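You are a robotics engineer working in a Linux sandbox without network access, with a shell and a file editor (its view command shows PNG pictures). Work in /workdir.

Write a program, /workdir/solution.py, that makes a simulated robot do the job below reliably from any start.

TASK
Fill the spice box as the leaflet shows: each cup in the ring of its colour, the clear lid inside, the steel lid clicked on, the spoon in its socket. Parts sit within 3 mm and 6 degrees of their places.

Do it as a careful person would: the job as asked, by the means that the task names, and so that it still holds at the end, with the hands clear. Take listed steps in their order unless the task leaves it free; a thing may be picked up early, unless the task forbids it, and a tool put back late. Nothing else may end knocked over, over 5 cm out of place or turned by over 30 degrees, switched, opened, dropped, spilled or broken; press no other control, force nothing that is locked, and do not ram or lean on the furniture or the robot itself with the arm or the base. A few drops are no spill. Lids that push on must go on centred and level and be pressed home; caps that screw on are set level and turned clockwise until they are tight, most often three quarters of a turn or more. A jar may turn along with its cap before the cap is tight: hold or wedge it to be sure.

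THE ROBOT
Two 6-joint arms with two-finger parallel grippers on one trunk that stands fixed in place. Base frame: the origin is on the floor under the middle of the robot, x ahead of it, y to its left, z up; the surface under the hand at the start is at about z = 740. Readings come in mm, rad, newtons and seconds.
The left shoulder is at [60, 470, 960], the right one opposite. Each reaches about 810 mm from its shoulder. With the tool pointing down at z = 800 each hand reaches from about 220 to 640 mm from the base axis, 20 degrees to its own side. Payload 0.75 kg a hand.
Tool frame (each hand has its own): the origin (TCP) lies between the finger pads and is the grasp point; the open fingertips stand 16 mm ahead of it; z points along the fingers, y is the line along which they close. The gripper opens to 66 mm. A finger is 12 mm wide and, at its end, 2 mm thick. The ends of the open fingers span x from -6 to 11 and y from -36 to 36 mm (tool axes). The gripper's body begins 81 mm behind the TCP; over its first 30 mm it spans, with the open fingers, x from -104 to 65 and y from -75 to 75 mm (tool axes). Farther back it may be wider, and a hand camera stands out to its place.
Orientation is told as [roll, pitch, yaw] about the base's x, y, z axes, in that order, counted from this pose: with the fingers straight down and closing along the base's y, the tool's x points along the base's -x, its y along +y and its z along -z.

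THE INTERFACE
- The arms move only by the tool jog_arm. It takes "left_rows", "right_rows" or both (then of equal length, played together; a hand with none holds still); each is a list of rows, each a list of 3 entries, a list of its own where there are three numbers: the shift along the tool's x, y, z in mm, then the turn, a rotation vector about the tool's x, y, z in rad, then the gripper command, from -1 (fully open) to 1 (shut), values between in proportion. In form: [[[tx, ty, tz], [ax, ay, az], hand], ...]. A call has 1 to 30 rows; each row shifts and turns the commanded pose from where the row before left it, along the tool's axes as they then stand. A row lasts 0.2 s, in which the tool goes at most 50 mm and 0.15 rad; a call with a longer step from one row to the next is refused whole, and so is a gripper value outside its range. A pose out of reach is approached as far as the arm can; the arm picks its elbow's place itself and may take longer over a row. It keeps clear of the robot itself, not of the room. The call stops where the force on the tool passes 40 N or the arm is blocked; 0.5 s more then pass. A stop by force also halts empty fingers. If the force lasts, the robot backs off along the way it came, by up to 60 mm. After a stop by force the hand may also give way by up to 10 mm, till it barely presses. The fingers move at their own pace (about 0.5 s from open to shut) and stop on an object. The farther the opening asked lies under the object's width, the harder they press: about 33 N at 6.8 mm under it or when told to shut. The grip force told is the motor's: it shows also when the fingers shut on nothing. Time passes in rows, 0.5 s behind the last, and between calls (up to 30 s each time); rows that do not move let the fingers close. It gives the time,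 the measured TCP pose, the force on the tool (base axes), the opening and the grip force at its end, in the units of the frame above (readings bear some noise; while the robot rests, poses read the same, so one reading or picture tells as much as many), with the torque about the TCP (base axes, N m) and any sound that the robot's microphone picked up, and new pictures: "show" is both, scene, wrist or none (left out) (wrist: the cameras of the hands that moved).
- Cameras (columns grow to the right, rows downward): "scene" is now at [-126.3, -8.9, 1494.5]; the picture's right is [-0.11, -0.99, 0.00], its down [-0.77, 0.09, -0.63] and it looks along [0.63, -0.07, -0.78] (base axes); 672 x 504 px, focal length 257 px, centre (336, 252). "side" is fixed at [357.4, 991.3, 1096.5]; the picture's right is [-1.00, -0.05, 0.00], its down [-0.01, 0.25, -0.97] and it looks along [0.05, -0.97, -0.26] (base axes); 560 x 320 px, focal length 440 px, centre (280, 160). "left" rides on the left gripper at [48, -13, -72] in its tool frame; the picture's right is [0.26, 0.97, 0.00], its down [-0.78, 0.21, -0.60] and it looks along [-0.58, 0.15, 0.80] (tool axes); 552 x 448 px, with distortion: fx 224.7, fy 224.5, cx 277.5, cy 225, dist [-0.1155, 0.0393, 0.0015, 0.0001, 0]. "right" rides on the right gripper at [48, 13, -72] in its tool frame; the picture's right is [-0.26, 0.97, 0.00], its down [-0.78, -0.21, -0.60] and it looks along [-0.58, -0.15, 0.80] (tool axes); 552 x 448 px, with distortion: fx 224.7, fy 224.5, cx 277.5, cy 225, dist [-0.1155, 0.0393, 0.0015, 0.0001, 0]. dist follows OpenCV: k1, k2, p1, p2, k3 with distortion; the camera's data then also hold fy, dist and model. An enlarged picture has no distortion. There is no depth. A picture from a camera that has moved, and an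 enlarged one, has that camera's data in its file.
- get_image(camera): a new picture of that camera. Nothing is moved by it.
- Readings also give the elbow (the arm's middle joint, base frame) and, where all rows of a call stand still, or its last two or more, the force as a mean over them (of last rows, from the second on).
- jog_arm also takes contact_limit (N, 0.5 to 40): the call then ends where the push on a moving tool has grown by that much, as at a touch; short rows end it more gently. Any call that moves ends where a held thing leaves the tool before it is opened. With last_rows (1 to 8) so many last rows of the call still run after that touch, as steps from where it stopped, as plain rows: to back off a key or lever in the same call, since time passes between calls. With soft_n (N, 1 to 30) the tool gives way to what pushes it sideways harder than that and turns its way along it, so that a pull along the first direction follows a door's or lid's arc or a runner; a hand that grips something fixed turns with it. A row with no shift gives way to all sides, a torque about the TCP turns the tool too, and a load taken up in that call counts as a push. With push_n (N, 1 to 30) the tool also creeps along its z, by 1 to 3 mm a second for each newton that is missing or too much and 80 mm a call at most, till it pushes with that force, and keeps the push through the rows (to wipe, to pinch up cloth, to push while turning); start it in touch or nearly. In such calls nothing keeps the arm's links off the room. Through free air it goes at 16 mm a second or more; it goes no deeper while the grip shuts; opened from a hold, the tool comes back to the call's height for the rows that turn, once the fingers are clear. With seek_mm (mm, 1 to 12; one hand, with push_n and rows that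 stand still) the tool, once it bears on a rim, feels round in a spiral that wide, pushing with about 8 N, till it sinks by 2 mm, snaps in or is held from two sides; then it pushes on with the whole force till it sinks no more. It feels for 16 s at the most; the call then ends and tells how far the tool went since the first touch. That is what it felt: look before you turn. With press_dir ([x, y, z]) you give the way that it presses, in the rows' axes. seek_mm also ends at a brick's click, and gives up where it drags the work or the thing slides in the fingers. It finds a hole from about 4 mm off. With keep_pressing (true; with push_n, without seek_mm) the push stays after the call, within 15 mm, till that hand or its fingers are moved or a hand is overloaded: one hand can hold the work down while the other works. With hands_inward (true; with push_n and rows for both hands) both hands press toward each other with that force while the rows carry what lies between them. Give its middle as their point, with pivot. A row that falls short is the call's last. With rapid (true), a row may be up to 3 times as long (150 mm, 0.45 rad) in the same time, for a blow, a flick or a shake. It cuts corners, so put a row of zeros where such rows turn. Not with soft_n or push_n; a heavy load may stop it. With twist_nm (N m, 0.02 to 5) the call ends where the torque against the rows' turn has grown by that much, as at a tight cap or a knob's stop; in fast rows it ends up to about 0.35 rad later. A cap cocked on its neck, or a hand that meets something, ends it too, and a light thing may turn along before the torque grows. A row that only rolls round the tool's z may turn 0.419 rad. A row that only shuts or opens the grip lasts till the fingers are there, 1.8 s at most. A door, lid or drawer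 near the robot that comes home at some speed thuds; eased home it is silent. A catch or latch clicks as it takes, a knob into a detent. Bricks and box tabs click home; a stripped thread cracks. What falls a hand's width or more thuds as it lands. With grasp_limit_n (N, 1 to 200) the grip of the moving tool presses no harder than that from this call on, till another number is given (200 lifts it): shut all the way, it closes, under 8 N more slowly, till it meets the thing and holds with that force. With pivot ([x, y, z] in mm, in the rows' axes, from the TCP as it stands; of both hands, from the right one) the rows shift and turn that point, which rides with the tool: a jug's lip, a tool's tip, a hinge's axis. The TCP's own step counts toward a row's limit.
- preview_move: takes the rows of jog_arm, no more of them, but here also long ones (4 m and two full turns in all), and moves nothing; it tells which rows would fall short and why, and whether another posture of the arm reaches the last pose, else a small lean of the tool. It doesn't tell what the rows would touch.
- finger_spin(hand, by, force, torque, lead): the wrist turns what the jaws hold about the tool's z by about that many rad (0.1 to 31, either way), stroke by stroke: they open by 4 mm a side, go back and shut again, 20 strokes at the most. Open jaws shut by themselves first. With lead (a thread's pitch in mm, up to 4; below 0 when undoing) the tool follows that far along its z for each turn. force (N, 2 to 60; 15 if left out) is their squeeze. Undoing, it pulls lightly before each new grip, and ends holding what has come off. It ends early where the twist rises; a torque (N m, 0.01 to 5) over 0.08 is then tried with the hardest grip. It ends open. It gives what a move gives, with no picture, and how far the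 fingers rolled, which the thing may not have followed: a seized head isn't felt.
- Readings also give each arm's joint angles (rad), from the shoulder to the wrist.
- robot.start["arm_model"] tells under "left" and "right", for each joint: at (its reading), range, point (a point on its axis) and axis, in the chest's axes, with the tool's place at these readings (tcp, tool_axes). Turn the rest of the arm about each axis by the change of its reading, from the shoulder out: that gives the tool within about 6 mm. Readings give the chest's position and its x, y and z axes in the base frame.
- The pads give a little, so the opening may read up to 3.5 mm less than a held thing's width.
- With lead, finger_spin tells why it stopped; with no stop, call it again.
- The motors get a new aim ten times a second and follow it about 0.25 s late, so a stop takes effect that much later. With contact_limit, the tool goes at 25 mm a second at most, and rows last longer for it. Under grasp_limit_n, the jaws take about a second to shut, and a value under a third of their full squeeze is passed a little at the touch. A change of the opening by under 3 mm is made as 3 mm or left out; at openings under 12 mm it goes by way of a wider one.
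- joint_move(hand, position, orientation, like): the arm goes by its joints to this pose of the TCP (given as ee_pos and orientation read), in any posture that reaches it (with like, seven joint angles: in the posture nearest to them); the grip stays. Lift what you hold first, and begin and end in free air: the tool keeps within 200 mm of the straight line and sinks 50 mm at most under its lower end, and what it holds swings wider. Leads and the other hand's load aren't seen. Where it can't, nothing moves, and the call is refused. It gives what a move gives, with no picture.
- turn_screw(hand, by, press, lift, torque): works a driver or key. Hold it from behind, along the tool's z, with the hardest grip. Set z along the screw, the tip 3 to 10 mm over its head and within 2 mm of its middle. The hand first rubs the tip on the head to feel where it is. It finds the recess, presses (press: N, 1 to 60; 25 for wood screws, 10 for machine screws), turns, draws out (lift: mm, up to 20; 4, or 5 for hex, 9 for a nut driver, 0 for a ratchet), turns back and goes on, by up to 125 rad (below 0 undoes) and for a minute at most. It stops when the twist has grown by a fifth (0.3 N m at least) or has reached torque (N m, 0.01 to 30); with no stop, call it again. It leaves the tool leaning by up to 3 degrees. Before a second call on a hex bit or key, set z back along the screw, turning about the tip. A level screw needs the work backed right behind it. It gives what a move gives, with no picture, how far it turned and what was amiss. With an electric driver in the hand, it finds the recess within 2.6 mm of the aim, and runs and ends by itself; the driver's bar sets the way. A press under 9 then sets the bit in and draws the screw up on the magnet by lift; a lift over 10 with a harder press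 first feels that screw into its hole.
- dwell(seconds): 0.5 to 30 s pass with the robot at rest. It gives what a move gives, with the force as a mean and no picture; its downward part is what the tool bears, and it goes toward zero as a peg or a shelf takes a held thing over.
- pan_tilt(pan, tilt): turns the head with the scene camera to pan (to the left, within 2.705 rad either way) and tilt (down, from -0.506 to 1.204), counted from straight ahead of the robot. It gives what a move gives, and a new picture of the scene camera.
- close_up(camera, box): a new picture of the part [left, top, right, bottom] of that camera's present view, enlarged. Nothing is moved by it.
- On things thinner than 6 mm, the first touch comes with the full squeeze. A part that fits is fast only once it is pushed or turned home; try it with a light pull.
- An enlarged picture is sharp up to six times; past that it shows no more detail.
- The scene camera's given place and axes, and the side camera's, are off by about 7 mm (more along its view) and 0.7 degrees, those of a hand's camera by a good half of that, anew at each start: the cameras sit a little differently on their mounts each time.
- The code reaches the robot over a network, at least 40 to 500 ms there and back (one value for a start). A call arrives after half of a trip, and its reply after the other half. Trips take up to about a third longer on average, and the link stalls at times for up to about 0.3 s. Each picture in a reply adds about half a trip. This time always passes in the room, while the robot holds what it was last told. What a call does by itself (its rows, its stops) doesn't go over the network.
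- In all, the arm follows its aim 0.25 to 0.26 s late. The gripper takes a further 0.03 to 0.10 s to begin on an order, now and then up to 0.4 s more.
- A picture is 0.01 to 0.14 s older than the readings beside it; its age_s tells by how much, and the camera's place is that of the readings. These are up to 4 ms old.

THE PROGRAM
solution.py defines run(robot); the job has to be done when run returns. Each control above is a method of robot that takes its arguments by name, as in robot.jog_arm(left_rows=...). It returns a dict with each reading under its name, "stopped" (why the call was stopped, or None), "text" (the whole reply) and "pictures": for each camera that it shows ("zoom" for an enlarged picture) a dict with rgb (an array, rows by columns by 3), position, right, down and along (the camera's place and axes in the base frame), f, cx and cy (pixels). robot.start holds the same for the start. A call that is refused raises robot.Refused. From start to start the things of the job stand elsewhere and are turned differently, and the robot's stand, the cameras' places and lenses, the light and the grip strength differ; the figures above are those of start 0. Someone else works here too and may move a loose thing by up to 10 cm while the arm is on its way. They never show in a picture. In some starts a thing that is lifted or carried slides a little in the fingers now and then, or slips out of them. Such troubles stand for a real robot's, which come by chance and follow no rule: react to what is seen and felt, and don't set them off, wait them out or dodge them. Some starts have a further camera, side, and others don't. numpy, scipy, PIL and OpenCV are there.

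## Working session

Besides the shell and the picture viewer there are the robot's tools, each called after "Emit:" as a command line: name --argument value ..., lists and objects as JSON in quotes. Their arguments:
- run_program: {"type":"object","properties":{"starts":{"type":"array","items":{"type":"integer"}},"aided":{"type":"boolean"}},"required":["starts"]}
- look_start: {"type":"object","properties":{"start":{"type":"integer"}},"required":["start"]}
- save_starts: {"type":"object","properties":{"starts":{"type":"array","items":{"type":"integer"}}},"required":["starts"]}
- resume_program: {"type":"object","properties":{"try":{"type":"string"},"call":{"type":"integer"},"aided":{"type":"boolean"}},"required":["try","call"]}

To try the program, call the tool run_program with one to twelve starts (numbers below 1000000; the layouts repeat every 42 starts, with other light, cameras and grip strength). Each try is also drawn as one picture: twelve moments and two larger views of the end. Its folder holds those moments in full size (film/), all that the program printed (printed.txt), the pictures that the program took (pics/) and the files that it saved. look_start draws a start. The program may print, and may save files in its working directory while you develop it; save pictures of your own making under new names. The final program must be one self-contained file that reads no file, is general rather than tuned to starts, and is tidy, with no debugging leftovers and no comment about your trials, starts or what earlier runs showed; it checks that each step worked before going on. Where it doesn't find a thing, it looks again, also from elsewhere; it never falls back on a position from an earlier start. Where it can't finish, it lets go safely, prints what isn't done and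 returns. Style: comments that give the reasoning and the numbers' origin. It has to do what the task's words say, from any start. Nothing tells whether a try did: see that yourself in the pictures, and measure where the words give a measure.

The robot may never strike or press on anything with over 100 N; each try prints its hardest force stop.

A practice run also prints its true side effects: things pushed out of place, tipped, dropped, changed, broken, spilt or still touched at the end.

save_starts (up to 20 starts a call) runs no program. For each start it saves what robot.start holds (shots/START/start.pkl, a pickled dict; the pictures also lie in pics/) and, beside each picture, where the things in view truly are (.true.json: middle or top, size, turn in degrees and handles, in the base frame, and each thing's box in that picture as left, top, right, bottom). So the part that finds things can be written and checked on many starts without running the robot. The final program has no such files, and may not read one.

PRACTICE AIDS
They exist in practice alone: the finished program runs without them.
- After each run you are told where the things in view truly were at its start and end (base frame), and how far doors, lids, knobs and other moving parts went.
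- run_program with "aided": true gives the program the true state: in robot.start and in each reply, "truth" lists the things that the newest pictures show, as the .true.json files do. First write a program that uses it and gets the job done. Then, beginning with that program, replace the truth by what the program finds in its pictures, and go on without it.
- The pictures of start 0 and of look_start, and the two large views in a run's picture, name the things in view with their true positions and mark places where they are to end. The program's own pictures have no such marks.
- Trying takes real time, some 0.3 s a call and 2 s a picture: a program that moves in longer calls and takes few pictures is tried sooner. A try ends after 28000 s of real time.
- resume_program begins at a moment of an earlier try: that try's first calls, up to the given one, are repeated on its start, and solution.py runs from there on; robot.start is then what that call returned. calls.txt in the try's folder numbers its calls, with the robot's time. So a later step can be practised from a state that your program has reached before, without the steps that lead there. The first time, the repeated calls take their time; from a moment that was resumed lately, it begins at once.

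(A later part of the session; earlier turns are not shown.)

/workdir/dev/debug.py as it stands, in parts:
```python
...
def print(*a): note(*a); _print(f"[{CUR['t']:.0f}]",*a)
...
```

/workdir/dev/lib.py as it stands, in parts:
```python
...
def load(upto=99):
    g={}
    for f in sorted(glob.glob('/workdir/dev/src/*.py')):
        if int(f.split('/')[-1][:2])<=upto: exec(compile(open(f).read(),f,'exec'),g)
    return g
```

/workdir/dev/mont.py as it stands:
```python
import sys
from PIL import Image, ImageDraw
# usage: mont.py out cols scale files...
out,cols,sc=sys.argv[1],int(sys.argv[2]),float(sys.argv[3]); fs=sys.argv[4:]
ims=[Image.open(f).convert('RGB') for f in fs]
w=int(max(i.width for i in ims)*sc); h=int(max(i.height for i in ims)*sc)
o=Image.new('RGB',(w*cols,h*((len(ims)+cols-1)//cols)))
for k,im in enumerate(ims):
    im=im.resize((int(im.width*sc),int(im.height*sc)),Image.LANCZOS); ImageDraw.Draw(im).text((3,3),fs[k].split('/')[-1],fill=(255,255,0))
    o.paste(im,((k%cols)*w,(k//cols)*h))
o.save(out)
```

Emit:
run_program --starts '[0]'

```text
start 0: the program ran to its end; ended at 399 s after 260 calls; force stops 0; side effects: none; picture: runs/010_start0/film.png
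truly, at the start (base frame, mm): spice box middle [490.0, 18.0, 768.0], turned -90.0 degrees; cup holder middle [533.0, -332.0, 759.0], turned -87.0 degrees; salt cup middle [401.0, -227.0, 770.0], turned -87.0 degrees; turmeric cup middle [309.0, -391.0, 770.0], turned -176.0 degrees; mustard seed cup middle [480.0, -190.0, 770.0], turned 95.0 degrees; fennel cup middle [394.0, -304.0, 770.0], turned -87.0 degrees; chilli powder cup middle [562.0, -145.0, 770.0], turned -87.0 degrees; cumin cup middle [390.0, -135.0, 770.0], turned -38.0 degrees; rock salt cup middle [300.0, -35.0, 761.0], turned -112.0 degrees; clear inner lid middle [373.0, 235.0, 759.0], turned -83.0 degrees; spice spoon middle [312.0, -151.0, 791.0], turned -87.0 degrees; spice box lid middle [505.0, 378.0, 774.0], turned -83.0 degrees; spice board middle [453.0, -270.0, 755.0], turned -87.0 degrees; lid board middle [442.0, 310.0, 744.0], turned -83.0 degrees
truly, at the end (base frame, mm): spice box middle [335.0, -8.0, 768.0], turned -88.0 degrees; cup holder middle [334.0, 4.0, 755.0], turned -88.0 degrees; salt cup middle [335.0, 4.0, 766.0], turned -56.0 degrees; turmeric cup middle [335.0, -53.0, 766.0], turned -114.0 degrees; mustard seed cup middle [384.0, -22.0, 766.0], turned 36.0 degrees; fennel cup middle [382.0, 35.0, 766.0], turned -87.0 degrees; chilli powder cup middle [332.0, 61.0, 766.0], turned -11.0 degrees; cumin cup middle [604.0, 146.0, 761.0], turned -125.0 degrees; rock salt cup middle [287.0, -24.0, 766.0], turned -140.0 degrees; clear inner lid middle [373.0, 235.0, 759.0], turned -83.0 degrees; spice spoon middle [312.0, -151.0, 791.0], turned -87.0 degrees; spice box lid middle [505.0, 378.0, 774.0], turned -83.0 degrees; lid board middle [442.0, 310.0, 744.0],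 turned -83.0 degrees; spice board middle [453.0, -270.0, 755.0], turned -87.0 degrees; yellow t-shirt middle [633.0, -591.0, 772.0], its own corners (two of the hem, then the upper outer ends) [[554.0, -595.0, 741.0], [626.0, -587.0, 741.0], [682.0, -689.0, 741.0], [578.0, -514.0, 741.0]], the middle of its top edge [717.0, -614.0, 745.0], 21% lying open; blue napkin middle [642.0, 618.0, 765.0], its own corners [[600.0, 626.0, 741.0], [638.0, 728.0, 741.0], [592.0, 637.0, 789.0], [707.0, 494.0, 743.0]], 21% lying open
[148] Trouble: the right arm was stopped: stopped in row 4 (right hand): the held thing left the tool; the commanded pose is now the measured one.
[388] Trouble: the right arm was stopped: stopped in row 5 (right hand): the held thing left the tool; the commanded pose is now the measured one.
[392] Trouble: the cumin is nowhere to be seen.
[392] Trouble: the cumin is nowhere to be seen.
[392] Trouble: the cumin is nowhere to be seen.
```

```bash
cd /workdir/runs/010_start0; sed 's/stopped in row/row/; s/; the commanded.*//' log.txt | cut -c1-170 | head -120; tail -22 log.txt | cut -c1-200
```

```text
[4] survey right board:[ 458 -275  740]y2 left board:[447 306 741]y7 box:[496  27 740]y-0 holder:[ 538 -338  750]y2 steel lid:[510 374 750] clear lid:[380 233 749] spoon 
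[4] > pick right rock salt
[4] > calibrate right
[32] v5 r holder  True 0.76  314 [-9.9 10.8 -4.9  2.   0.6 -1.5]
[32] v5 r right board  True 0.96  57 [ 0.9 -0.5 -1.4  0.1 -0.3  0.2]
[36] v6 r box  True 0.57  246 [-0.9  1.6 -0.   0.2 -0.1  0.2]
[36] v6 r holder  True 0.83  85 [ 1.  -0.2  0.9 -0.1 -0.1  0.1]
[36] v6 r right board  True 0.93  38 [-0.2  0.3  0.4 -0.1  0.  -0.1]
[41] v7 r holder  True 0.82  443 [-0.4 -0.6 -0.5  0.   0.1 -0.1]
[41] v7 r right board  True 0.94  58 [ 0.6 -0.1 -0.4  0.2 -0.   0.1]
[41] v7 r box  True 0.54  43 [-0.1 -0.3 -0.  -0.3  0.1 -0. ]
[47] v8 r rock salt  True 0.62/0.62  113 [ 1.9 -1.2  0.2 -0.2 -0.  -0.1]
[49] v9 r rock salt  True 0.84/0.84  244 [-0.4  0.   0.7 -0.  -0.1  0.1]
[54] v10 r rock salt HELD True 0.78/0.78  261 [ 0.4  0.2  0.3 -0.1 -0.2  0. ]
[54] > set_down right
[58] v11 r rock salt HELD True 0.76/0.77  261 [-0.1  0.   0.1  0.1  0.1  0. ]
[68] survey right board:[ 453 -276  740]y2 box:[492  26 740]y-0 holder:[ 532 -339  750]y2 spoon block:[ 314 -156  748]y2 salt:[ 402 -232  749] fennel:[ 395 -310  748] mus
[68] > slide_box
[77] v15 r box  True 0.63/0.63  297 [ 0.4 -0.9  0.7  0.1 -0.  -0.3]
[87] slid right 0.79 0.31 [ 6.  -2.   0.7] [5.4, 6.1, -2.8] None
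[93] survey box:[336   0 740]y1
[93] plan holder 3.73 right 0.00
[102] v19 r box  True 0.65/0.65  233 [ 0.7 -0.8 -0.4 -0.1 -0.1 -0.1]
[102] > pick right holder
[107] v20 r holder  True 0.81/0.82  502 [-0.6  2.3 -0.4  0.3  0.2  0.2]
[108] v21 r holder  True 0.71/0.72  537 [ 0.   0.1 -0.   0.1  0.1  0.1]
[113] v22 r holder HELD True 0.61/0.61  364 [ 0.3  0.  -1.1  0.2  1.4 -0. ]
[113] > insert right
[118] v23 r holder HELD True 0.56/0.56  325 [-0.  -0.   0.1 -0.1 -0.1  0. ]
[121] v25 r holder HELD True 0.55/0.55  329 [ 0.  -0.   0.1 -0.  -0.1  0. ]
[124] mouth [0.4 0.5 3.1]
[127] down [ 0.9 -0.3  0.6] [-0.4, -2.0, 9.0]
[134] survey holder:[335   0 746]y1
[134] plan salt 6.00 right 0.00
[134] > pick right salt
[141] v30 r salt  True 0.63/0.64  116 [-0.5  1.   2.2  0.4 -0.2 -0.1]
[143] v31 r salt  True 0.75/0.76  240 [ 0.4  0.3 -1.1 -0.1 -0.1  0.1]
[148] STOP right row 4 (right hand): the held thing left the tool
[148] Trouble: the right arm was stopped: row 4 (right hand): the held thing left the tool
[148] > recover
[154] survey salt:[ 412 -225  749]
[154] plan salt 6.17 right 0.00
[154] > pick right salt
[162] v35 r salt  True 0.63/0.64  117 [ 0.5 -0.3  0.7  0.2 -0.1 -0.2]
[164] v36 r salt  True 0.77/0.77  242 [-0.1  0.5 -1.  -0.2 -0.1  0.3]
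[168] v37 r salt HELD True 0.67/0.67  261 [ 0.3 -0.1 -0.5 -0.3  0.1  0. ]
[168] > insert right
[172] v38 r salt HELD True 0.70/0.71  258 [ 0.4  0.3 -2.4 -0.  -0.1  0. ]
[172] v39 r holder  True 0.74/0.75  424 [ 2.6 -1.8 -1.6 -0.2 -0.  -0.1]
[177] v40 r salt HELD True 0.71/0.71  257 [ 0.1  0.2 -0.6  0.1  0.3  0. ]
[177] v41 r holder  True 0.73/0.73  507 [ 0.2  0.3  0.1  0.1  0.  -0. ]
[177] mouth [0.1 0.3 5.1]
[179] down [ 0.8 -0.  -0.2] [1.7, 2.4, 8.5]
[186] survey salt:[336   0 746]
[186] plan fennel 8.30 right 10.00
[186] > pick right fennel
[193] v45 r fennel  True 0.66/0.69  112 [-2.2  4.5  2.  -0.   0.2  0.5]
[195] v46 r fennel  True 0.74/0.75  245 [-0.3 -0.5  1.  -0.  -0.1 -0. ]
[203] v47 r fennel HELD True 0.70/0.70  252 [ 0.2 -0.   0.3 -0.1 -0.  -0. ]
[203] > insert right
[208] v48 r fennel HELD True 0.76/0.76  252 [ 0.   0.  -0.1  0.   0.1 -0. ]
[208] v49 r holder  True 0.32/0.69 MOVED 371 [ 4.4 -3.3 -2.2 -0.2  0.2 -0.5]
[215] v50 r fennel HELD True 0.72/0.73  253 [-0.1 -0.1  0.  -0.1 -0.  -0. ]
[215] v51 r holder  True 0.72/0.72  369 [ 0.   0.2 -0.1  0.1  0.1  0. ]
[220] mouth [ 0.3 -0.2  3.7]
[222] down [ 1.1  1.3 -0.2] [0.9, 1.0, 5.5]
[229] survey fennel:[384  31 746]
[229] plan mustard 7.80 right 0.00
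[229] > pick right mustard
[237] v55 r mustard  True 0.64/0.63  115 [-2.7  1.8  1.8  0.   0.2  0.2]
[238] v56 r mustard  True 0.81/0.82  246 [-0.5 -0.3  1.3 -0.1 -0.5  0.2]
[242] v57 r mustard HELD True 0.75/0.75  259 [-0.2 -0.3  0.7 -0.1 -0.2 -0. ]
[242] > insert right
[247] v58 r mustard HELD True 0.73/0.73  259 [-0.   0.1  0.   0.1  0.   0. ]
[247] v59 r holder  True 0.72/0.72  350 [ 2.8 -1.6 -1.4 -0.1 -0.1 -0.1]
[252] v60 r mustard HELD True 0.76/0.76  260 [-0.   0.1  0.1  0.1  0.   0. ]
[252] v61 r holder  True 0.72/0.72  341 [ 0.4 -0.1 -0.   0.1  0.  -0. ]
[254] mouth [ 0.  -0.1  3.8]
[256] down [ 1.1  0.8 -0.8] [0.0, 1.8, 7.2]
[263] survey mustard:[386 -26 747]
[263] plan chilli 9.67 right 18.00
[263] > pick right chilli
[271] v65 r chilli  True 0.72/0.72  114 [-1.1  1.9  0.7 -0.   0.1  0.2]
[273] v66 r chilli  True 0.84/0.85  249 [-0.4 -0.1  0.9  0.2 -0.1 -0.1]
[278] v67 r chilli HELD True 0.71/0.70  252 [ 0.3 -0.2  0.2  0.2 -0.1 -0. ]
[278] > insert right
[283] v68 r chilli HELD True 0.73/0.73  253 [ 0.1  0.   0.   0.1 -0.1  0. ]
[283] v69 r holder  True 0.73/0.73  265 [-0.1  0.1 -1.   0.   0.   0. ]
[288] v70 r chilli HELD True 0.72/0.72  252 [-0. -0.  0. -0. -0.  0.]
[288] v71 r holder  True 0.71/0.71  297 [ 0.3  0.   0.1  0.1  0.1 -0.1]
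[290] mouth [-0.5  0.2  4.8]
[292] down [ 0.6  1.8 -0.8] [-1.1, -0.9, 4.5]
[302] survey chilli:[335  58 745]
[302] plan turmeric 6.57 right 10.00
[302] > pick right turmeric
[308] v75 r turmeric  True 0.66/0.67  111 [ 1.2  2.8  0.8  0.4 -0.1 -0. ]
[309] v76 r turmeric  True 0.87/0.88  253 [ 0.1  0.7  0.4 -0.1 -0.   0.1]
[314] v77 r turmeric HELD True 0.82/0.82  279 [ 0.4 -0.4  0.1 -0.2 -0.  -0. ]
[314] > insert right
[319] v78 r turmeric HELD True 0.70/0.71  281 [ 0.1  0.2 -0.   0.2 -0.1  0. ]
[319] v79 r holder  True 0.39/0.68 MOVED 120 [ 3.  -4.  -2.2 -0.1  0.  -0.3]
[322] v80 r turmeric HELD True 0.68/0.68  281 [-0.  -0.  -0.1 -0.1  0.1 -0. ]
[322] v81 r holder  True 0.79/0.80  170 [ 0.1  0.4 -0.3  0.1 -0.1  0. ]
[326] mouth [-0.4 -0.   3. ]
[328] down [-0.6 -0.5  0.2] [-0.2, 1.4, 8.7]
[336] survey turmeric:[337 -56 745]
[336] plan rock salt 5.77 right 0.00
[336] > pick right rock salt
[343] v85 r rock salt  True 0.59/0.62  109 [ 1.   2.6  0.2  0.1 -0.   0.1]
[345] v86 r rock salt  True 0.79/0.79  245 [ 0.   0.1 -0.2  0.1  0.1 -0.1]
[352] v87 r rock salt HELD True 0.76/0.75  260 [ 0.7  0.3 -0.2 -0.1 -0.3  0. ]
[352] > insert right
[356] v88 r rock salt HELD True 0.70/0.70  261 [ 0.   0.  -0.   0.1 -0.1  0. ]
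[356] v89 r holder  True 0.66/0.66  176 [ 1.3 -2.4  0.  -0.2 -0.1 -0.2]
[360] v90 r rock salt HELD True 0.74/0.74  262 [-0.1  0.   0.   0.   0.1  0. ]
[360] v91 r holder  True 0.71/0.71  183 [-0.   0.1  0.1  0.  -0.1 -0. ]
[360] mouth [-0.2 -0.5  5.5]
[363] down [ 0.9  0.5 -0.2] [-0.6, -1.7, 5.5]
[371] survey rock salt:[288 -27 746]
[371] plan cumin 8.76 right 0.00
[371] survey rock salt:[288 -27 746]
[371] plan cumin 8.76 right 0.00
[371] > pick right cumin
[378] v95 r cumin  True 0.64/0.64  114 [-1.8  1.1  1.6  0.1  0.2  0. ]
[380] v96 r cumin  True 0.81/0.82  244 [-0.4 -0.   1.3 -0.  -0.3  0.2]
[385] v97 r cumin HELD True 0.81/0.81  261 [ 0.6 -0.2  0.7 -0.2 -0.2  0. ]
[385] > insert right
[388] STOP right stopped in row 5 (right hand): the held thing left the tool; the commanded pose is now the measured one
[388] Trouble: the right arm was stopped: stopped in row 5 (right hand): the held thing left the tool; the commanded pose is now the measured one.
[388] > recover
[392] survey cumin:?
[392] Trouble: the cumin is nowhere to be seen.
[392] > recover
[392] survey cumin:?
[392] Trouble: the cumin is nowhere to be seen.
[392] > recover
[392] survey cumin:?
[392] Trouble: the cumin is nowhere to be seen.
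[392] > recover
[392] right offsets [-0.2  0.3 -0.5 -1.7  1.1 -0.6] mount [2.2 1.9 0.2]
[392] left offsets [0. 0. 0. 0. 0. 0.] mount [0. 0. 0.]
[392] real s 794.72
```

```bash
cd /workdir/runs/010_start0; ls film; python3 /workdir/dev/mont.py /workdir/dev/m.png 3 0.9 v099.png v023.png v024.png v041.png v091.png v015.png; grep -n "" calls.txt | sed -n '243,250p'; python3 -c "
import pickle,numpy as np
np.set_printoptions(precision=1,suppress=True)
R=pickle.load(open('rec.pkl','rb'))[0]
for r in R:
    if r[0]=='read' and (144<r[1]<150 or 382<r[1]<390): print(r[1],r[3][:3,3],r[5],r[6])"
```

```text
00_0s.png
01_36s.png
02_53s.png
03_87s.png
04_109s.png
05_134s.png
06_162s.png
07_193s.png
08_237s.png
09_294s.png
10_343s.png
11_399s.png
243:243 380.2 s jog_arm
244:244 380.3 s close_up
245:245 381.9 s jog_arm
246:246 383.0 s jog_arm
247:247 384.0 s jog_arm
248:248 385.4 s jog_arm
249:249 385.6 s close_up
250:250 388.2 s jog_arm
144.6 [ 401.6 -224.3  791.4] 56.1 [0.9, 0.7, 2.6]
145.8 [ 401.5 -224.1  790.7] 40.8 [2.1, -0.2, 4.7]
147.6 [ 401.5 -223.4  823.4] 32.1 [-0.5, -1.5, 0.3]
148.6 [ 401.3 -223.   823.4] 39.9 [-0.7, 0.5, -0.2]
383.0 [ 391.6 -132.3  790.7] 55.5 [-3.8, -4.9, 1.2]
384.0 [ 392.2 -131.7  791. ] 40.5 [-4.1, -3.4, 1.8]
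385.4 [ 393.1 -130.3  820.1] 40.5 [0.1, -0.4, -4.8]
388.2 [ 379.2 -110.8  861.4] 31.5 [2.0, 1.2, -0.5]
```

View /workdir/dev/m.png

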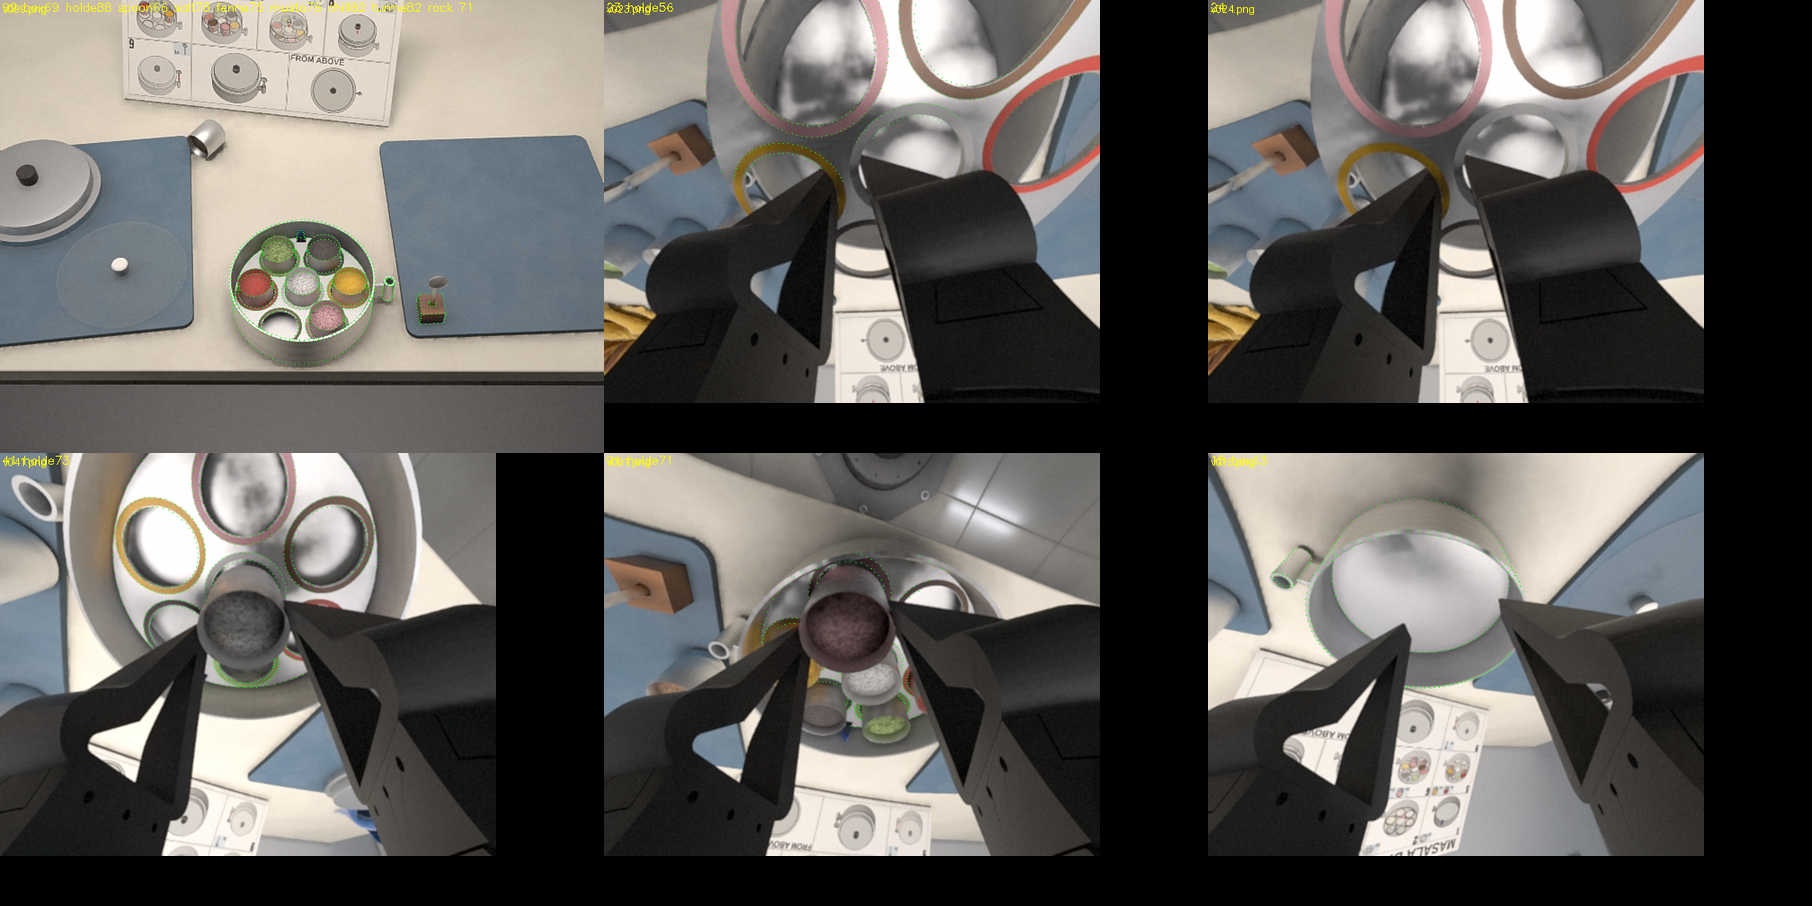

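Emit:
run_program --starts '[2,3,4,8,13,16]'

```text
start 2: the program ran to its end; ended at 510 s after 334 calls; force stops 0; side effects: none; picture: runs/011_start2/film.png
truly, at the start (base frame, mm): spice box middle [536.0, -31.0, 768.0], turned -85.0 degrees; cup holder middle [627.0, -357.0, 756.0], turned 178.0 degrees; salt cup middle [450.0, -270.0, 770.0], turned -90.0 degrees; turmeric cup middle [383.0, -420.0, 770.0], turned -117.0 degrees; mustard seed cup middle [530.0, -195.0, 770.0], turned -90.0 degrees; fennel cup middle [483.0, -369.0, 770.0], turned 177.0 degrees; chilli powder cup middle [639.0, -190.0, 770.0], turned -10.0 degrees; cumin cup middle [370.0, -251.0, 770.0], turned 114.0 degrees; rock salt cup middle [346.0, -93.0, 761.0], turned 177.0 degrees; clear inner lid middle [403.0, 196.0, 759.0], turned -87.0 degrees; spice spoon middle [365.0, -190.0, 791.0], turned -90.0 degrees; spice box lid middle [545.0, 329.0, 774.0], turned -87.0 degrees; spice board middle [500.0, -315.0, 755.0], turned -90.0 degrees; lid board middle [478.0, 265.0, 744.0], turned -87.0 degrees
truly, at the end (base frame, mm): spice box middle [385.0, -43.0, 768.0], turned -77.0 degrees; cup holder middle [383.0, -31.0, 755.0], turned -76.0 degrees; salt cup middle [382.0, -31.0, 766.0], turned -32.0 degrees; turmeric cup middle [397.0, -86.0, 766.0], turned -73.0 degrees; mustard seed cup middle [436.0, -47.0, 766.0], turned -152.0 degrees; fennel cup middle [424.0, 8.0, 766.0], turned -127.0 degrees; chilli powder cup middle [369.0, 22.0, 766.0], turned 78.0 degrees; cumin cup middle [330.0, -15.0, 766.0], turned 7.0 degrees; rock salt cup middle [344.0, -69.0, 766.0], turned -154.0 degrees; clear inner lid middle [383.0, -31.0, 798.0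], turned -135.0 degrees; spice spoon middle [365.0, -190.0, 791.0], turned -90.0 degrees; spice box lid middle [545.0, 329.0, 774.0], turned -87.0 degrees; spice board middle [500.0, -315.0, 755.0], turned -90.0 degrees; lid board middle [478.0, 265.0, 744.0], turned -87.0 degrees; blue napkin middle [692.0, 568.0, 765.0], its own corners [[650.0, 576.0, 741.0], [688.0, 678.0, 741.0], [642.0, 587.0, 789.0], [757.0, 444.0, 743.0]], 21% lying open; yellow t-shirt middle [683.0, -641.0, 772.0], its own corners (two of the hem, then the upper outer ends) [[604.0, -645.0, 741.0], [676.0, -637.0, 741.0], [732.0, -739.0, 741.0], [628.0, -564.0, 741.0]], the middle of its top edge [767.0, -664.0, 745.0], 21% lying open
[486] Trouble: the salt is nowhere to be seen.
[486] Trouble: the salt is nowhere to be seen.
[486] Trouble: the salt is nowhere to be seen.
[486] Trouble: the salt is nowhere to be seen.
[486] Trouble: the salt is nowhere to be seen.

start 3: the program ran to its end; ended at 480 s after 324 calls; force stops 0; side effects: none; picture: runs/011_start3/film.png
truly, at the start (base frame, mm): spice box middle [490.0, -32.0, 768.0], turned -90.0 degrees; cup holder middle [553.0, -416.0, 759.0], turned -49.0 degrees; salt cup middle [402.0, -285.0, 770.0], turned -93.0 degrees; turmeric cup middle [340.0, -457.0, 770.0], turned 146.0 degrees; mustard seed cup middle [293.0, -93.0, 761.0], turned -62.0 degrees; fennel cup middle [387.0, -374.0, 770.0], turned -142.0 degrees; chilli powder cup middle [586.0, -234.0, 770.0], turned 62.0 degrees; cumin cup middle [289.0, -281.0, 770.0], turned 142.0 degrees; rock salt cup middle [497.0, -237.0, 770.0], turned 98.0 degrees; clear inner lid middle [362.0, 187.0, 759.0], turned -92.0 degrees; spice spoon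 middle [322.0, -201.0, 791.0], turned -93.0 degrees; spice box lid middle [514.0, 308.0, 774.0], turned -92.0 degrees; spice board middle [450.0, -333.0, 755.0], turned -93.0 degrees; lid board middle [442.0, 250.0, 744.0], turned -92.0 degrees
truly, at the end (base frame, mm): spice box middle [334.0, -57.0, 768.0], turned -86.0 degrees; cup holder middle [332.0, -44.0, 755.0], turned -87.0 degrees; salt cup middle [332.0, -43.0, 766.0], turned -119.0 degrees; turmeric cup middle [335.0, -99.0, 766.0], turned -134.0 degrees; mustard seed cup middle [383.0, -70.0, 766.0], turned -133.0 degrees; fennel cup middle [379.0, -14.0, 766.0], turned -108.0 degrees; chilli powder cup middle [329.0, 11.0, 766.0], turned 140.0 degrees; cumin cup middle [282.0, -18.0, 766.0], turned -110.0 degrees; rock salt cup middle [285.0, -76.0, 766.0], turned 148.0 degrees; clear inner lid middle [334.0, -44.0, 798.0], turned -102.0 degrees; spice spoon middle [322.0, -201.0, 791.0], turned -93.0 degrees; spice box lid middle [514.0, 308.0, 774.0], turned -92.0 degrees; spice board middle [450.0, -333.0, 755.0], turned -93.0 degrees; blue napkin middle [642.0, 568.0, 765.0], its own corners [[600.0, 576.0, 741.0], [638.0, 678.0, 741.0], [592.0, 587.0, 789.0], [707.0, 444.0, 743.0]], 21% lying open; lid board middle [442.0, 250.0, 744.0], turned -92.0 degrees; yellow t-shirt middle [633.0, -641.0, 772.0], its own corners (two of the hem, then the upper outer ends) [[554.0, -645.0, 741.0], [626.0, -637.0, 741.0], [682.0, -739.0, 741.0], [578.0, -564.0, 741.0]], the middle of its top edge [717.0, -664.0, 745.0], 21% lying open
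[458] Trouble: no hand can bring the salt to its place.
[458] Trouble: no hand can bring the salt to its place.
[458] Trouble: no hand can bring the salt to its place.
[458] Trouble: no hand can bring the salt to its place.
[458] Trouble: no hand can bring the salt to its place.

start 4: the program ran to its end; ended at 322 s after 171 calls; force stops 0; side effects: none; picture: runs/011_start4/film.png
truly, at the start (base frame, mm): spice box middle [540.0, 68.0, 768.0], turned -90.0 degrees; cup holder middle [603.0, -321.0, 756.0], turned -93.0 degrees; salt cup middle [437.0, -182.0, 770.0], turned -126.0 degrees; turmeric cup middle [378.0, -278.0, 770.0], turned -30.0 degrees; mustard seed cup middle [570.0, -101.0, 770.0], turned 106.0 degrees; fennel cup middle [440.0, -247.0, 770.0], turned -90.0 degrees; chilli powder cup middle [649.0, -103.0, 770.0], turned 37.0 degrees; cumin cup middle [417.0, -96.0, 770.0], turned -142.0 degrees; rock salt cup middle [370.0, -6.0, 761.0], turned -156.0 degrees; clear inner lid middle [432.0, 285.0, 759.0], turned -86.0 degrees; spice spoon middle [365.0, -90.0, 791.0], turned -90.0 degrees; spice box lid middle [572.0, 420.0, 774.0], turned -86.0 degrees; lid board middle [506.0, 356.0, 744.0], turned -86.0 degrees; spice board middle [500.0, -215.0, 755.0], turned -90.0 degrees
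truly, at the end (base frame, mm): spice box middle [389.0, 58.0, 768.0], turned -83.0 degrees; cup holder middle [571.0, -279.0, 759.0], turned -75.0 degrees; salt cup middle [437.0, -182.0, 770.0], turned -126.0 degrees; turmeric cup middle [378.0, -278.0, 770.0], turned -30.0 degrees; mustard seed cup middle [570.0, -101.0, 770.0], turned 106.0 degrees; fennel cup middle [440.0, -247.0, 770.0], turned -90.0 degrees; chilli powder cup middle [649.0, -103.0, 770.0], turned 37.0 degrees; cumin cup middle [417.0, -96.0, 770.0], turned -142.0 degrees; rock salt cup middle [185.0, 81.0, 66.0], turned 168.0 degrees; clear inner lid middle [432.0, 285.0, 759.0], turned -86.0 degrees; spice spoon middle [365.0, -90.0, 791.0], turned -90.0 degrees; spice box lid middle [572.0, 420.0, 774.0], turned -86.0 degrees; spice board middle [500.0, -215.0, 755.0], turned -90.0 degrees; yellow t-shirt middle [683.0, -541.0, 772.0], its own corners (two of the hem, then the upper outer ends) [[604.0, -545.0, 741.0], [676.0, -537.0, 741.0], [732.0, -639.0, 741.0], [628.0, -464.0, 741.0]], the middle of its top edge [767.0, -564.0, 745.0], 21% lying open; lid board middle [506.0, 356.0, 744.0], turned -86.0 degrees; spice box leaflet middle [824.0, -7.0, 873.0], turned -90.0 degrees
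[58] Trouble: the right arm was stopped: stopped in row 5 (right hand): the held thing left the tool; the commanded pose is now the measured one.
[134] Trouble: the right hand does not see the holder where it should be.
[196] Trouble: the right hand does not see the holder where it should be.
[249] Trouble: the right hand does not see the holder where it should be.
[304] Trouble: the right hand does not see the holder where it should be.

start 8: the program ran to its end; ended at 46 s after 18 calls; force stops 0; side effects: none; picture: runs/011_start8/film.png
truly, at the start (base frame, mm): spice box middle [490.0, 18.0, 768.0], turned -90.0 degrees; cup holder middle [581.0, -369.0, 755.0], turned -159.0 degrees; salt cup middle [448.0, -218.0, 770.0], turned -161.0 degrees; turmeric cup middle [420.0, -405.0, 770.0], turned 105.0 degrees; mustard seed cup middle [469.0, -126.0, 770.0], turned -47.0 degrees; fennel cup middle [384.0, -343.0, 770.0], turned -94.0 degrees; chilli powder cup middle [600.0, -126.0, 770.0], turned 143.0 degrees; cumin cup middle [324.0, -201.0, 770.0], turned -75.0 degrees; rock salt cup middle [315.0, -27.0, 761.0], turned -118.0 degrees; clear inner lid middle [386.0, 233.0, 759.0], turned -84.0 degrees; spice spoon middle [315.0, -140.0, 791.0], turned -90.0 degrees; spice box lid middle [520.0, 374.0, 774.0], turned -84.0 degrees; spice board middle [450.0, -265.0, 755.0], turned -90.0 degrees; lid board middle [456.0, 306.0, 744.0], turned -84.0 degrees
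truly, at the end (base frame, mm): spice box middle [490.0, 18.0, 768.0], turned -90.0 degrees; cup holder middle [581.0, -369.0, 755.0], turned -159.0 degrees; salt cup middle [448.0, -218.0, 770.0], turned -161.0 degrees; turmeric cup middle [420.0, -405.0, 770.0], turned 105.0 degrees; mustard seed cup middle [469.0, -126.0, 770.0], turned -47.0 degrees; fennel cup middle [384.0, -343.0, 770.0], turned -94.0 degrees; chilli powder cup middle [600.0, -126.0, 770.0], turned 143.0 degrees; cumin cup middle [324.0, -201.0, 770.0], turned -75.0 degrees; rock salt cup middle [315.0, -27.0, 761.0], turned -118.0 degrees; clear inner lid middle [386.0, 233.0, 759.0], turned -84.0 degrees; spice spoon middle [315.0, -140.0, 791.0], turned -90.0 degrees; spice box lid middle [520.0, 374.0, 774.0], turned -84.0 degrees; lid board middle [456.0, 306.0, 744.0], turned -84.0 degrees; spice board middle [450.0, -265.0, 755.0], turned -90.0 degrees; yellow t-shirt middle [633.0, -591.0, 772.0], its own corners (two of the hem, then the upper outer ends) [[554.0, -595.0, 741.0], [626.0, -587.0, 741.0], [682.0, -689.0, 741.0], [578.0, -514.0, 741.0]], the middle of its top edge [717.0, -614.0, 745.0], 21% lying open; blue napkin middle [642.0, 618.0, 765.0], its own corners [[600.0, 626.0, 741.0], [638.0, 728.0, 741.0], [592.0, 637.0, 789.0], [707.0, 494.0, 743.0]], 21% lying open
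[4] Trouble: the clear lid is in the way of the box and cannot be moved.
[4] Trouble: the clear lid is in the way of the box and cannot be moved.
[4] Trouble: the clear lid is in the way of the box and cannot be moved.
[4] Trouble: the clear lid is in the way of the box and cannot be moved.
[4] Trouble: the clear lid is in the way of the box and cannot be moved.

start 13: the program ran to its end; ended at 460 s after 280 calls; force stops 0; side effects: none; picture: runs/011_start13/film.png
truly, at the start (base frame, mm): spice box middle [498.0, -78.0, 768.0], turned -96.0 degrees; cup holder middle [516.0, -433.0, 759.0], turned -90.0 degrees; salt cup middle [388.0, -323.0, 770.0], turned -90.0 degrees; turmeric cup middle [309.0, -406.0, 770.0], turned -89.0 degrees; mustard seed cup middle [465.0, -307.0, 770.0], turned 16.0 degrees; fennel cup middle [379.0, -400.0, 770.0], turned -90.0 degrees; chilli powder cup middle [553.0, -232.0, 770.0], turned 0.0 degrees; cumin cup middle [289.0, -160.0, 761.0], turned -58.0 degrees; rock salt cup middle [288.0, -332.0, 770.0], turned -39.0 degrees; clear inner lid middle [378.0, 157.0, 759.0], turned -94.0 degrees; spice spoon middle [303.0, -243.0, 791.0], turned -90.0 degrees; spice box lid middle [534.0, 272.0, 774.0], turned -94.0 degrees; lid board middle [460.0, 217.0, 744.0], turned -94.0 degrees; spice board middle [439.0, -368.0, 755.0], turned -90.0 degrees
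truly, at the end (base frame, mm): spice box middle [343.0, -109.0, 768.0], turned -100.0 degrees; cup holder middle [345.0, -97.0, 755.0], turned -100.0 degrees; salt cup middle [345.0, -97.0, 766.0], turned -84.0 degrees; turmeric cup middle [336.0, -152.0, 766.0], turned 22.0 degrees; mustard seed cup middle [389.0, -132.0, 766.0], turned 111.0 degrees; fennel cup middle [398.0, -77.0, 766.0], turned -100.0 degrees; chilli powder cup middle [355.0, -42.0, 766.0], turned 65.0 degrees; cumin cup middle [302.0, -61.0, 766.0], turned -25.0 degrees; rock salt cup middle [292.0, -117.0, 766.0], turned -109.0 degrees; clear inner lid middle [345.0, -96.0, 798.0], turned -148.0 degrees; spice spoon middle [303.0, -243.0, 791.0], turned -90.0 degrees; spice box lid middle [534.0, 272.0, 774.0], turned -94.0 degrees; spice board middle [439.0, -368.0, 755.0], turned -90.0 degrees; blue napkin middle [642.0, 518.0, 765.0], its own corners [[600.0, 526.0, 741.0], [638.0, 628.0, 741.0], [592.0, 537.0, 789.0], [707.0, 394.0, 743.0]], 21% lying open; yellow t-shirt middle [633.0, -691.0, 772.0], its own corners (two of the hem, then the upper outer ends) [[554.0, -695.0, 741.0], [626.0, -687.0, 741.0], [682.0, -789.0, 741.0], [578.0, -614.0, 741.0]], the middle of its top edge [717.0, -714.0, 745.0], 21% lying open; lid board middle [460.0, 217.0, 744.0], turned -94.0 degrees
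[431] Trouble: the salt is nowhere to be seen.
[431] Trouble: the salt is nowhere to be seen.
[431] Trouble: no hand can bring the salt to its place.
[431] Trouble: no hand can bring the salt to its place.
[431] Trouble: the salt is nowhere to be seen.

start 16: the program ran to its end; ended at 599 s after 402 calls; force stops 0; side effects: none; picture: runs/011_start16/film.png
truly, at the start (base frame, mm): spice box middle [590.0, 18.0, 768.0], turned -90.0 degrees; cup holder middle [638.0, -370.0, 756.0], turned 86.0 degrees; salt cup middle [495.0, -219.0, 770.0], turned -90.0 degrees; turmeric cup middle [411.0, -402.0, 770.0], turned 74.0 degrees; mustard seed cup middle [416.0, -216.0, 770.0], turned -177.0 degrees; fennel cup middle [485.0, -296.0, 770.0], turned -90.0 degrees; chilli powder cup middle [659.0, -143.0, 770.0], turned -90.0 degrees; cumin cup middle [592.0, -204.0, 770.0], turned -180.0 degrees; rock salt cup middle [560.0, -143.0, 770.0], turned -162.0 degrees; clear inner lid middle [472.0, 251.0, 759.0], turned -96.0 degrees; spice spoon middle [409.0, -140.0, 791.0], turned -90.0 degrees; spice box lid middle [633.0, 360.0, 774.0], turned -96.0 degrees; spice board middle [545.0, -264.0, 755.0], turned -90.0 degrees; lid board middle [557.0, 308.0, 744.0], turned -96.0 degrees
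truly, at the end (base frame, mm): spice box middle [432.0, 4.0, 768.0], turned -89.0 degrees; cup holder middle [431.0, 17.0, 755.0], turned -89.0 degrees; salt cup middle [431.0, 17.0, 766.0], turned -74.0 degrees; turmeric cup middle [432.0, -40.0, 766.0], turned 150.0 degrees; mustard seed cup middle [481.0, -11.0, 766.0], turned 48.0 degrees; fennel cup middle [479.0, 47.0, 766.0], turned -104.0 degrees; chilli powder cup middle [431.0, 73.0, 766.0], turned -59.0 degrees; cumin cup middle [383.0, 44.0, 766.0], turned -74.0 degrees; rock salt cup middle [384.0, -11.0, 766.0], turned -161.0 degrees; clear inner lid middle [432.0, 16.0, 798.0], turned -130.0 degrees; spice spoon middle [409.0, -140.0, 791.0], turned -90.0 degrees; spice box lid middle [633.0, 360.0, 774.0], turned -96.0 degrees; lid board middle [557.0, 308.0, 744.0], turned -96.0 degrees; spice board middle [545.0, -264.0, 755.0], turned -90.0 degrees
[453] Trouble: the clear lid does not go down into its place.
[514] Trouble: the clear lid does not go down into its place.
[586] Trouble: the salt is nowhere to be seen.
[586] Trouble: the salt is nowhere to be seen.
[586] Trouble: the salt is nowhere to be seen.
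```

```bash
cd /workdir; ls; ls runs | tail -20; wc -l dev/src/*.py dev/debug.py
```

```text
dev
pics
runs
shots
solution.py
start0
008_start0
008_start1
008_start10
008_start12
008_start13
008_start15
008_start16
008_start3
008_start4
008_start6
008_start7
008_start8
009_start0
010_start0
011_start13
011_start16
011_start2
011_start3
011_start4
011_start8
  135 dev/src/10_geom.py
   70 dev/src/20_shape.py
   89 dev/src/25_things.py
  139 dev/src/30_fit.py
  222 dev/src/40_world.py
  147 dev/src/50_survey.py
  129 dev/src/60_arm.py
  177 dev/src/70_plan.py
  341 dev/src/80_job.py
   72 dev/debug.py
 1521 total
```

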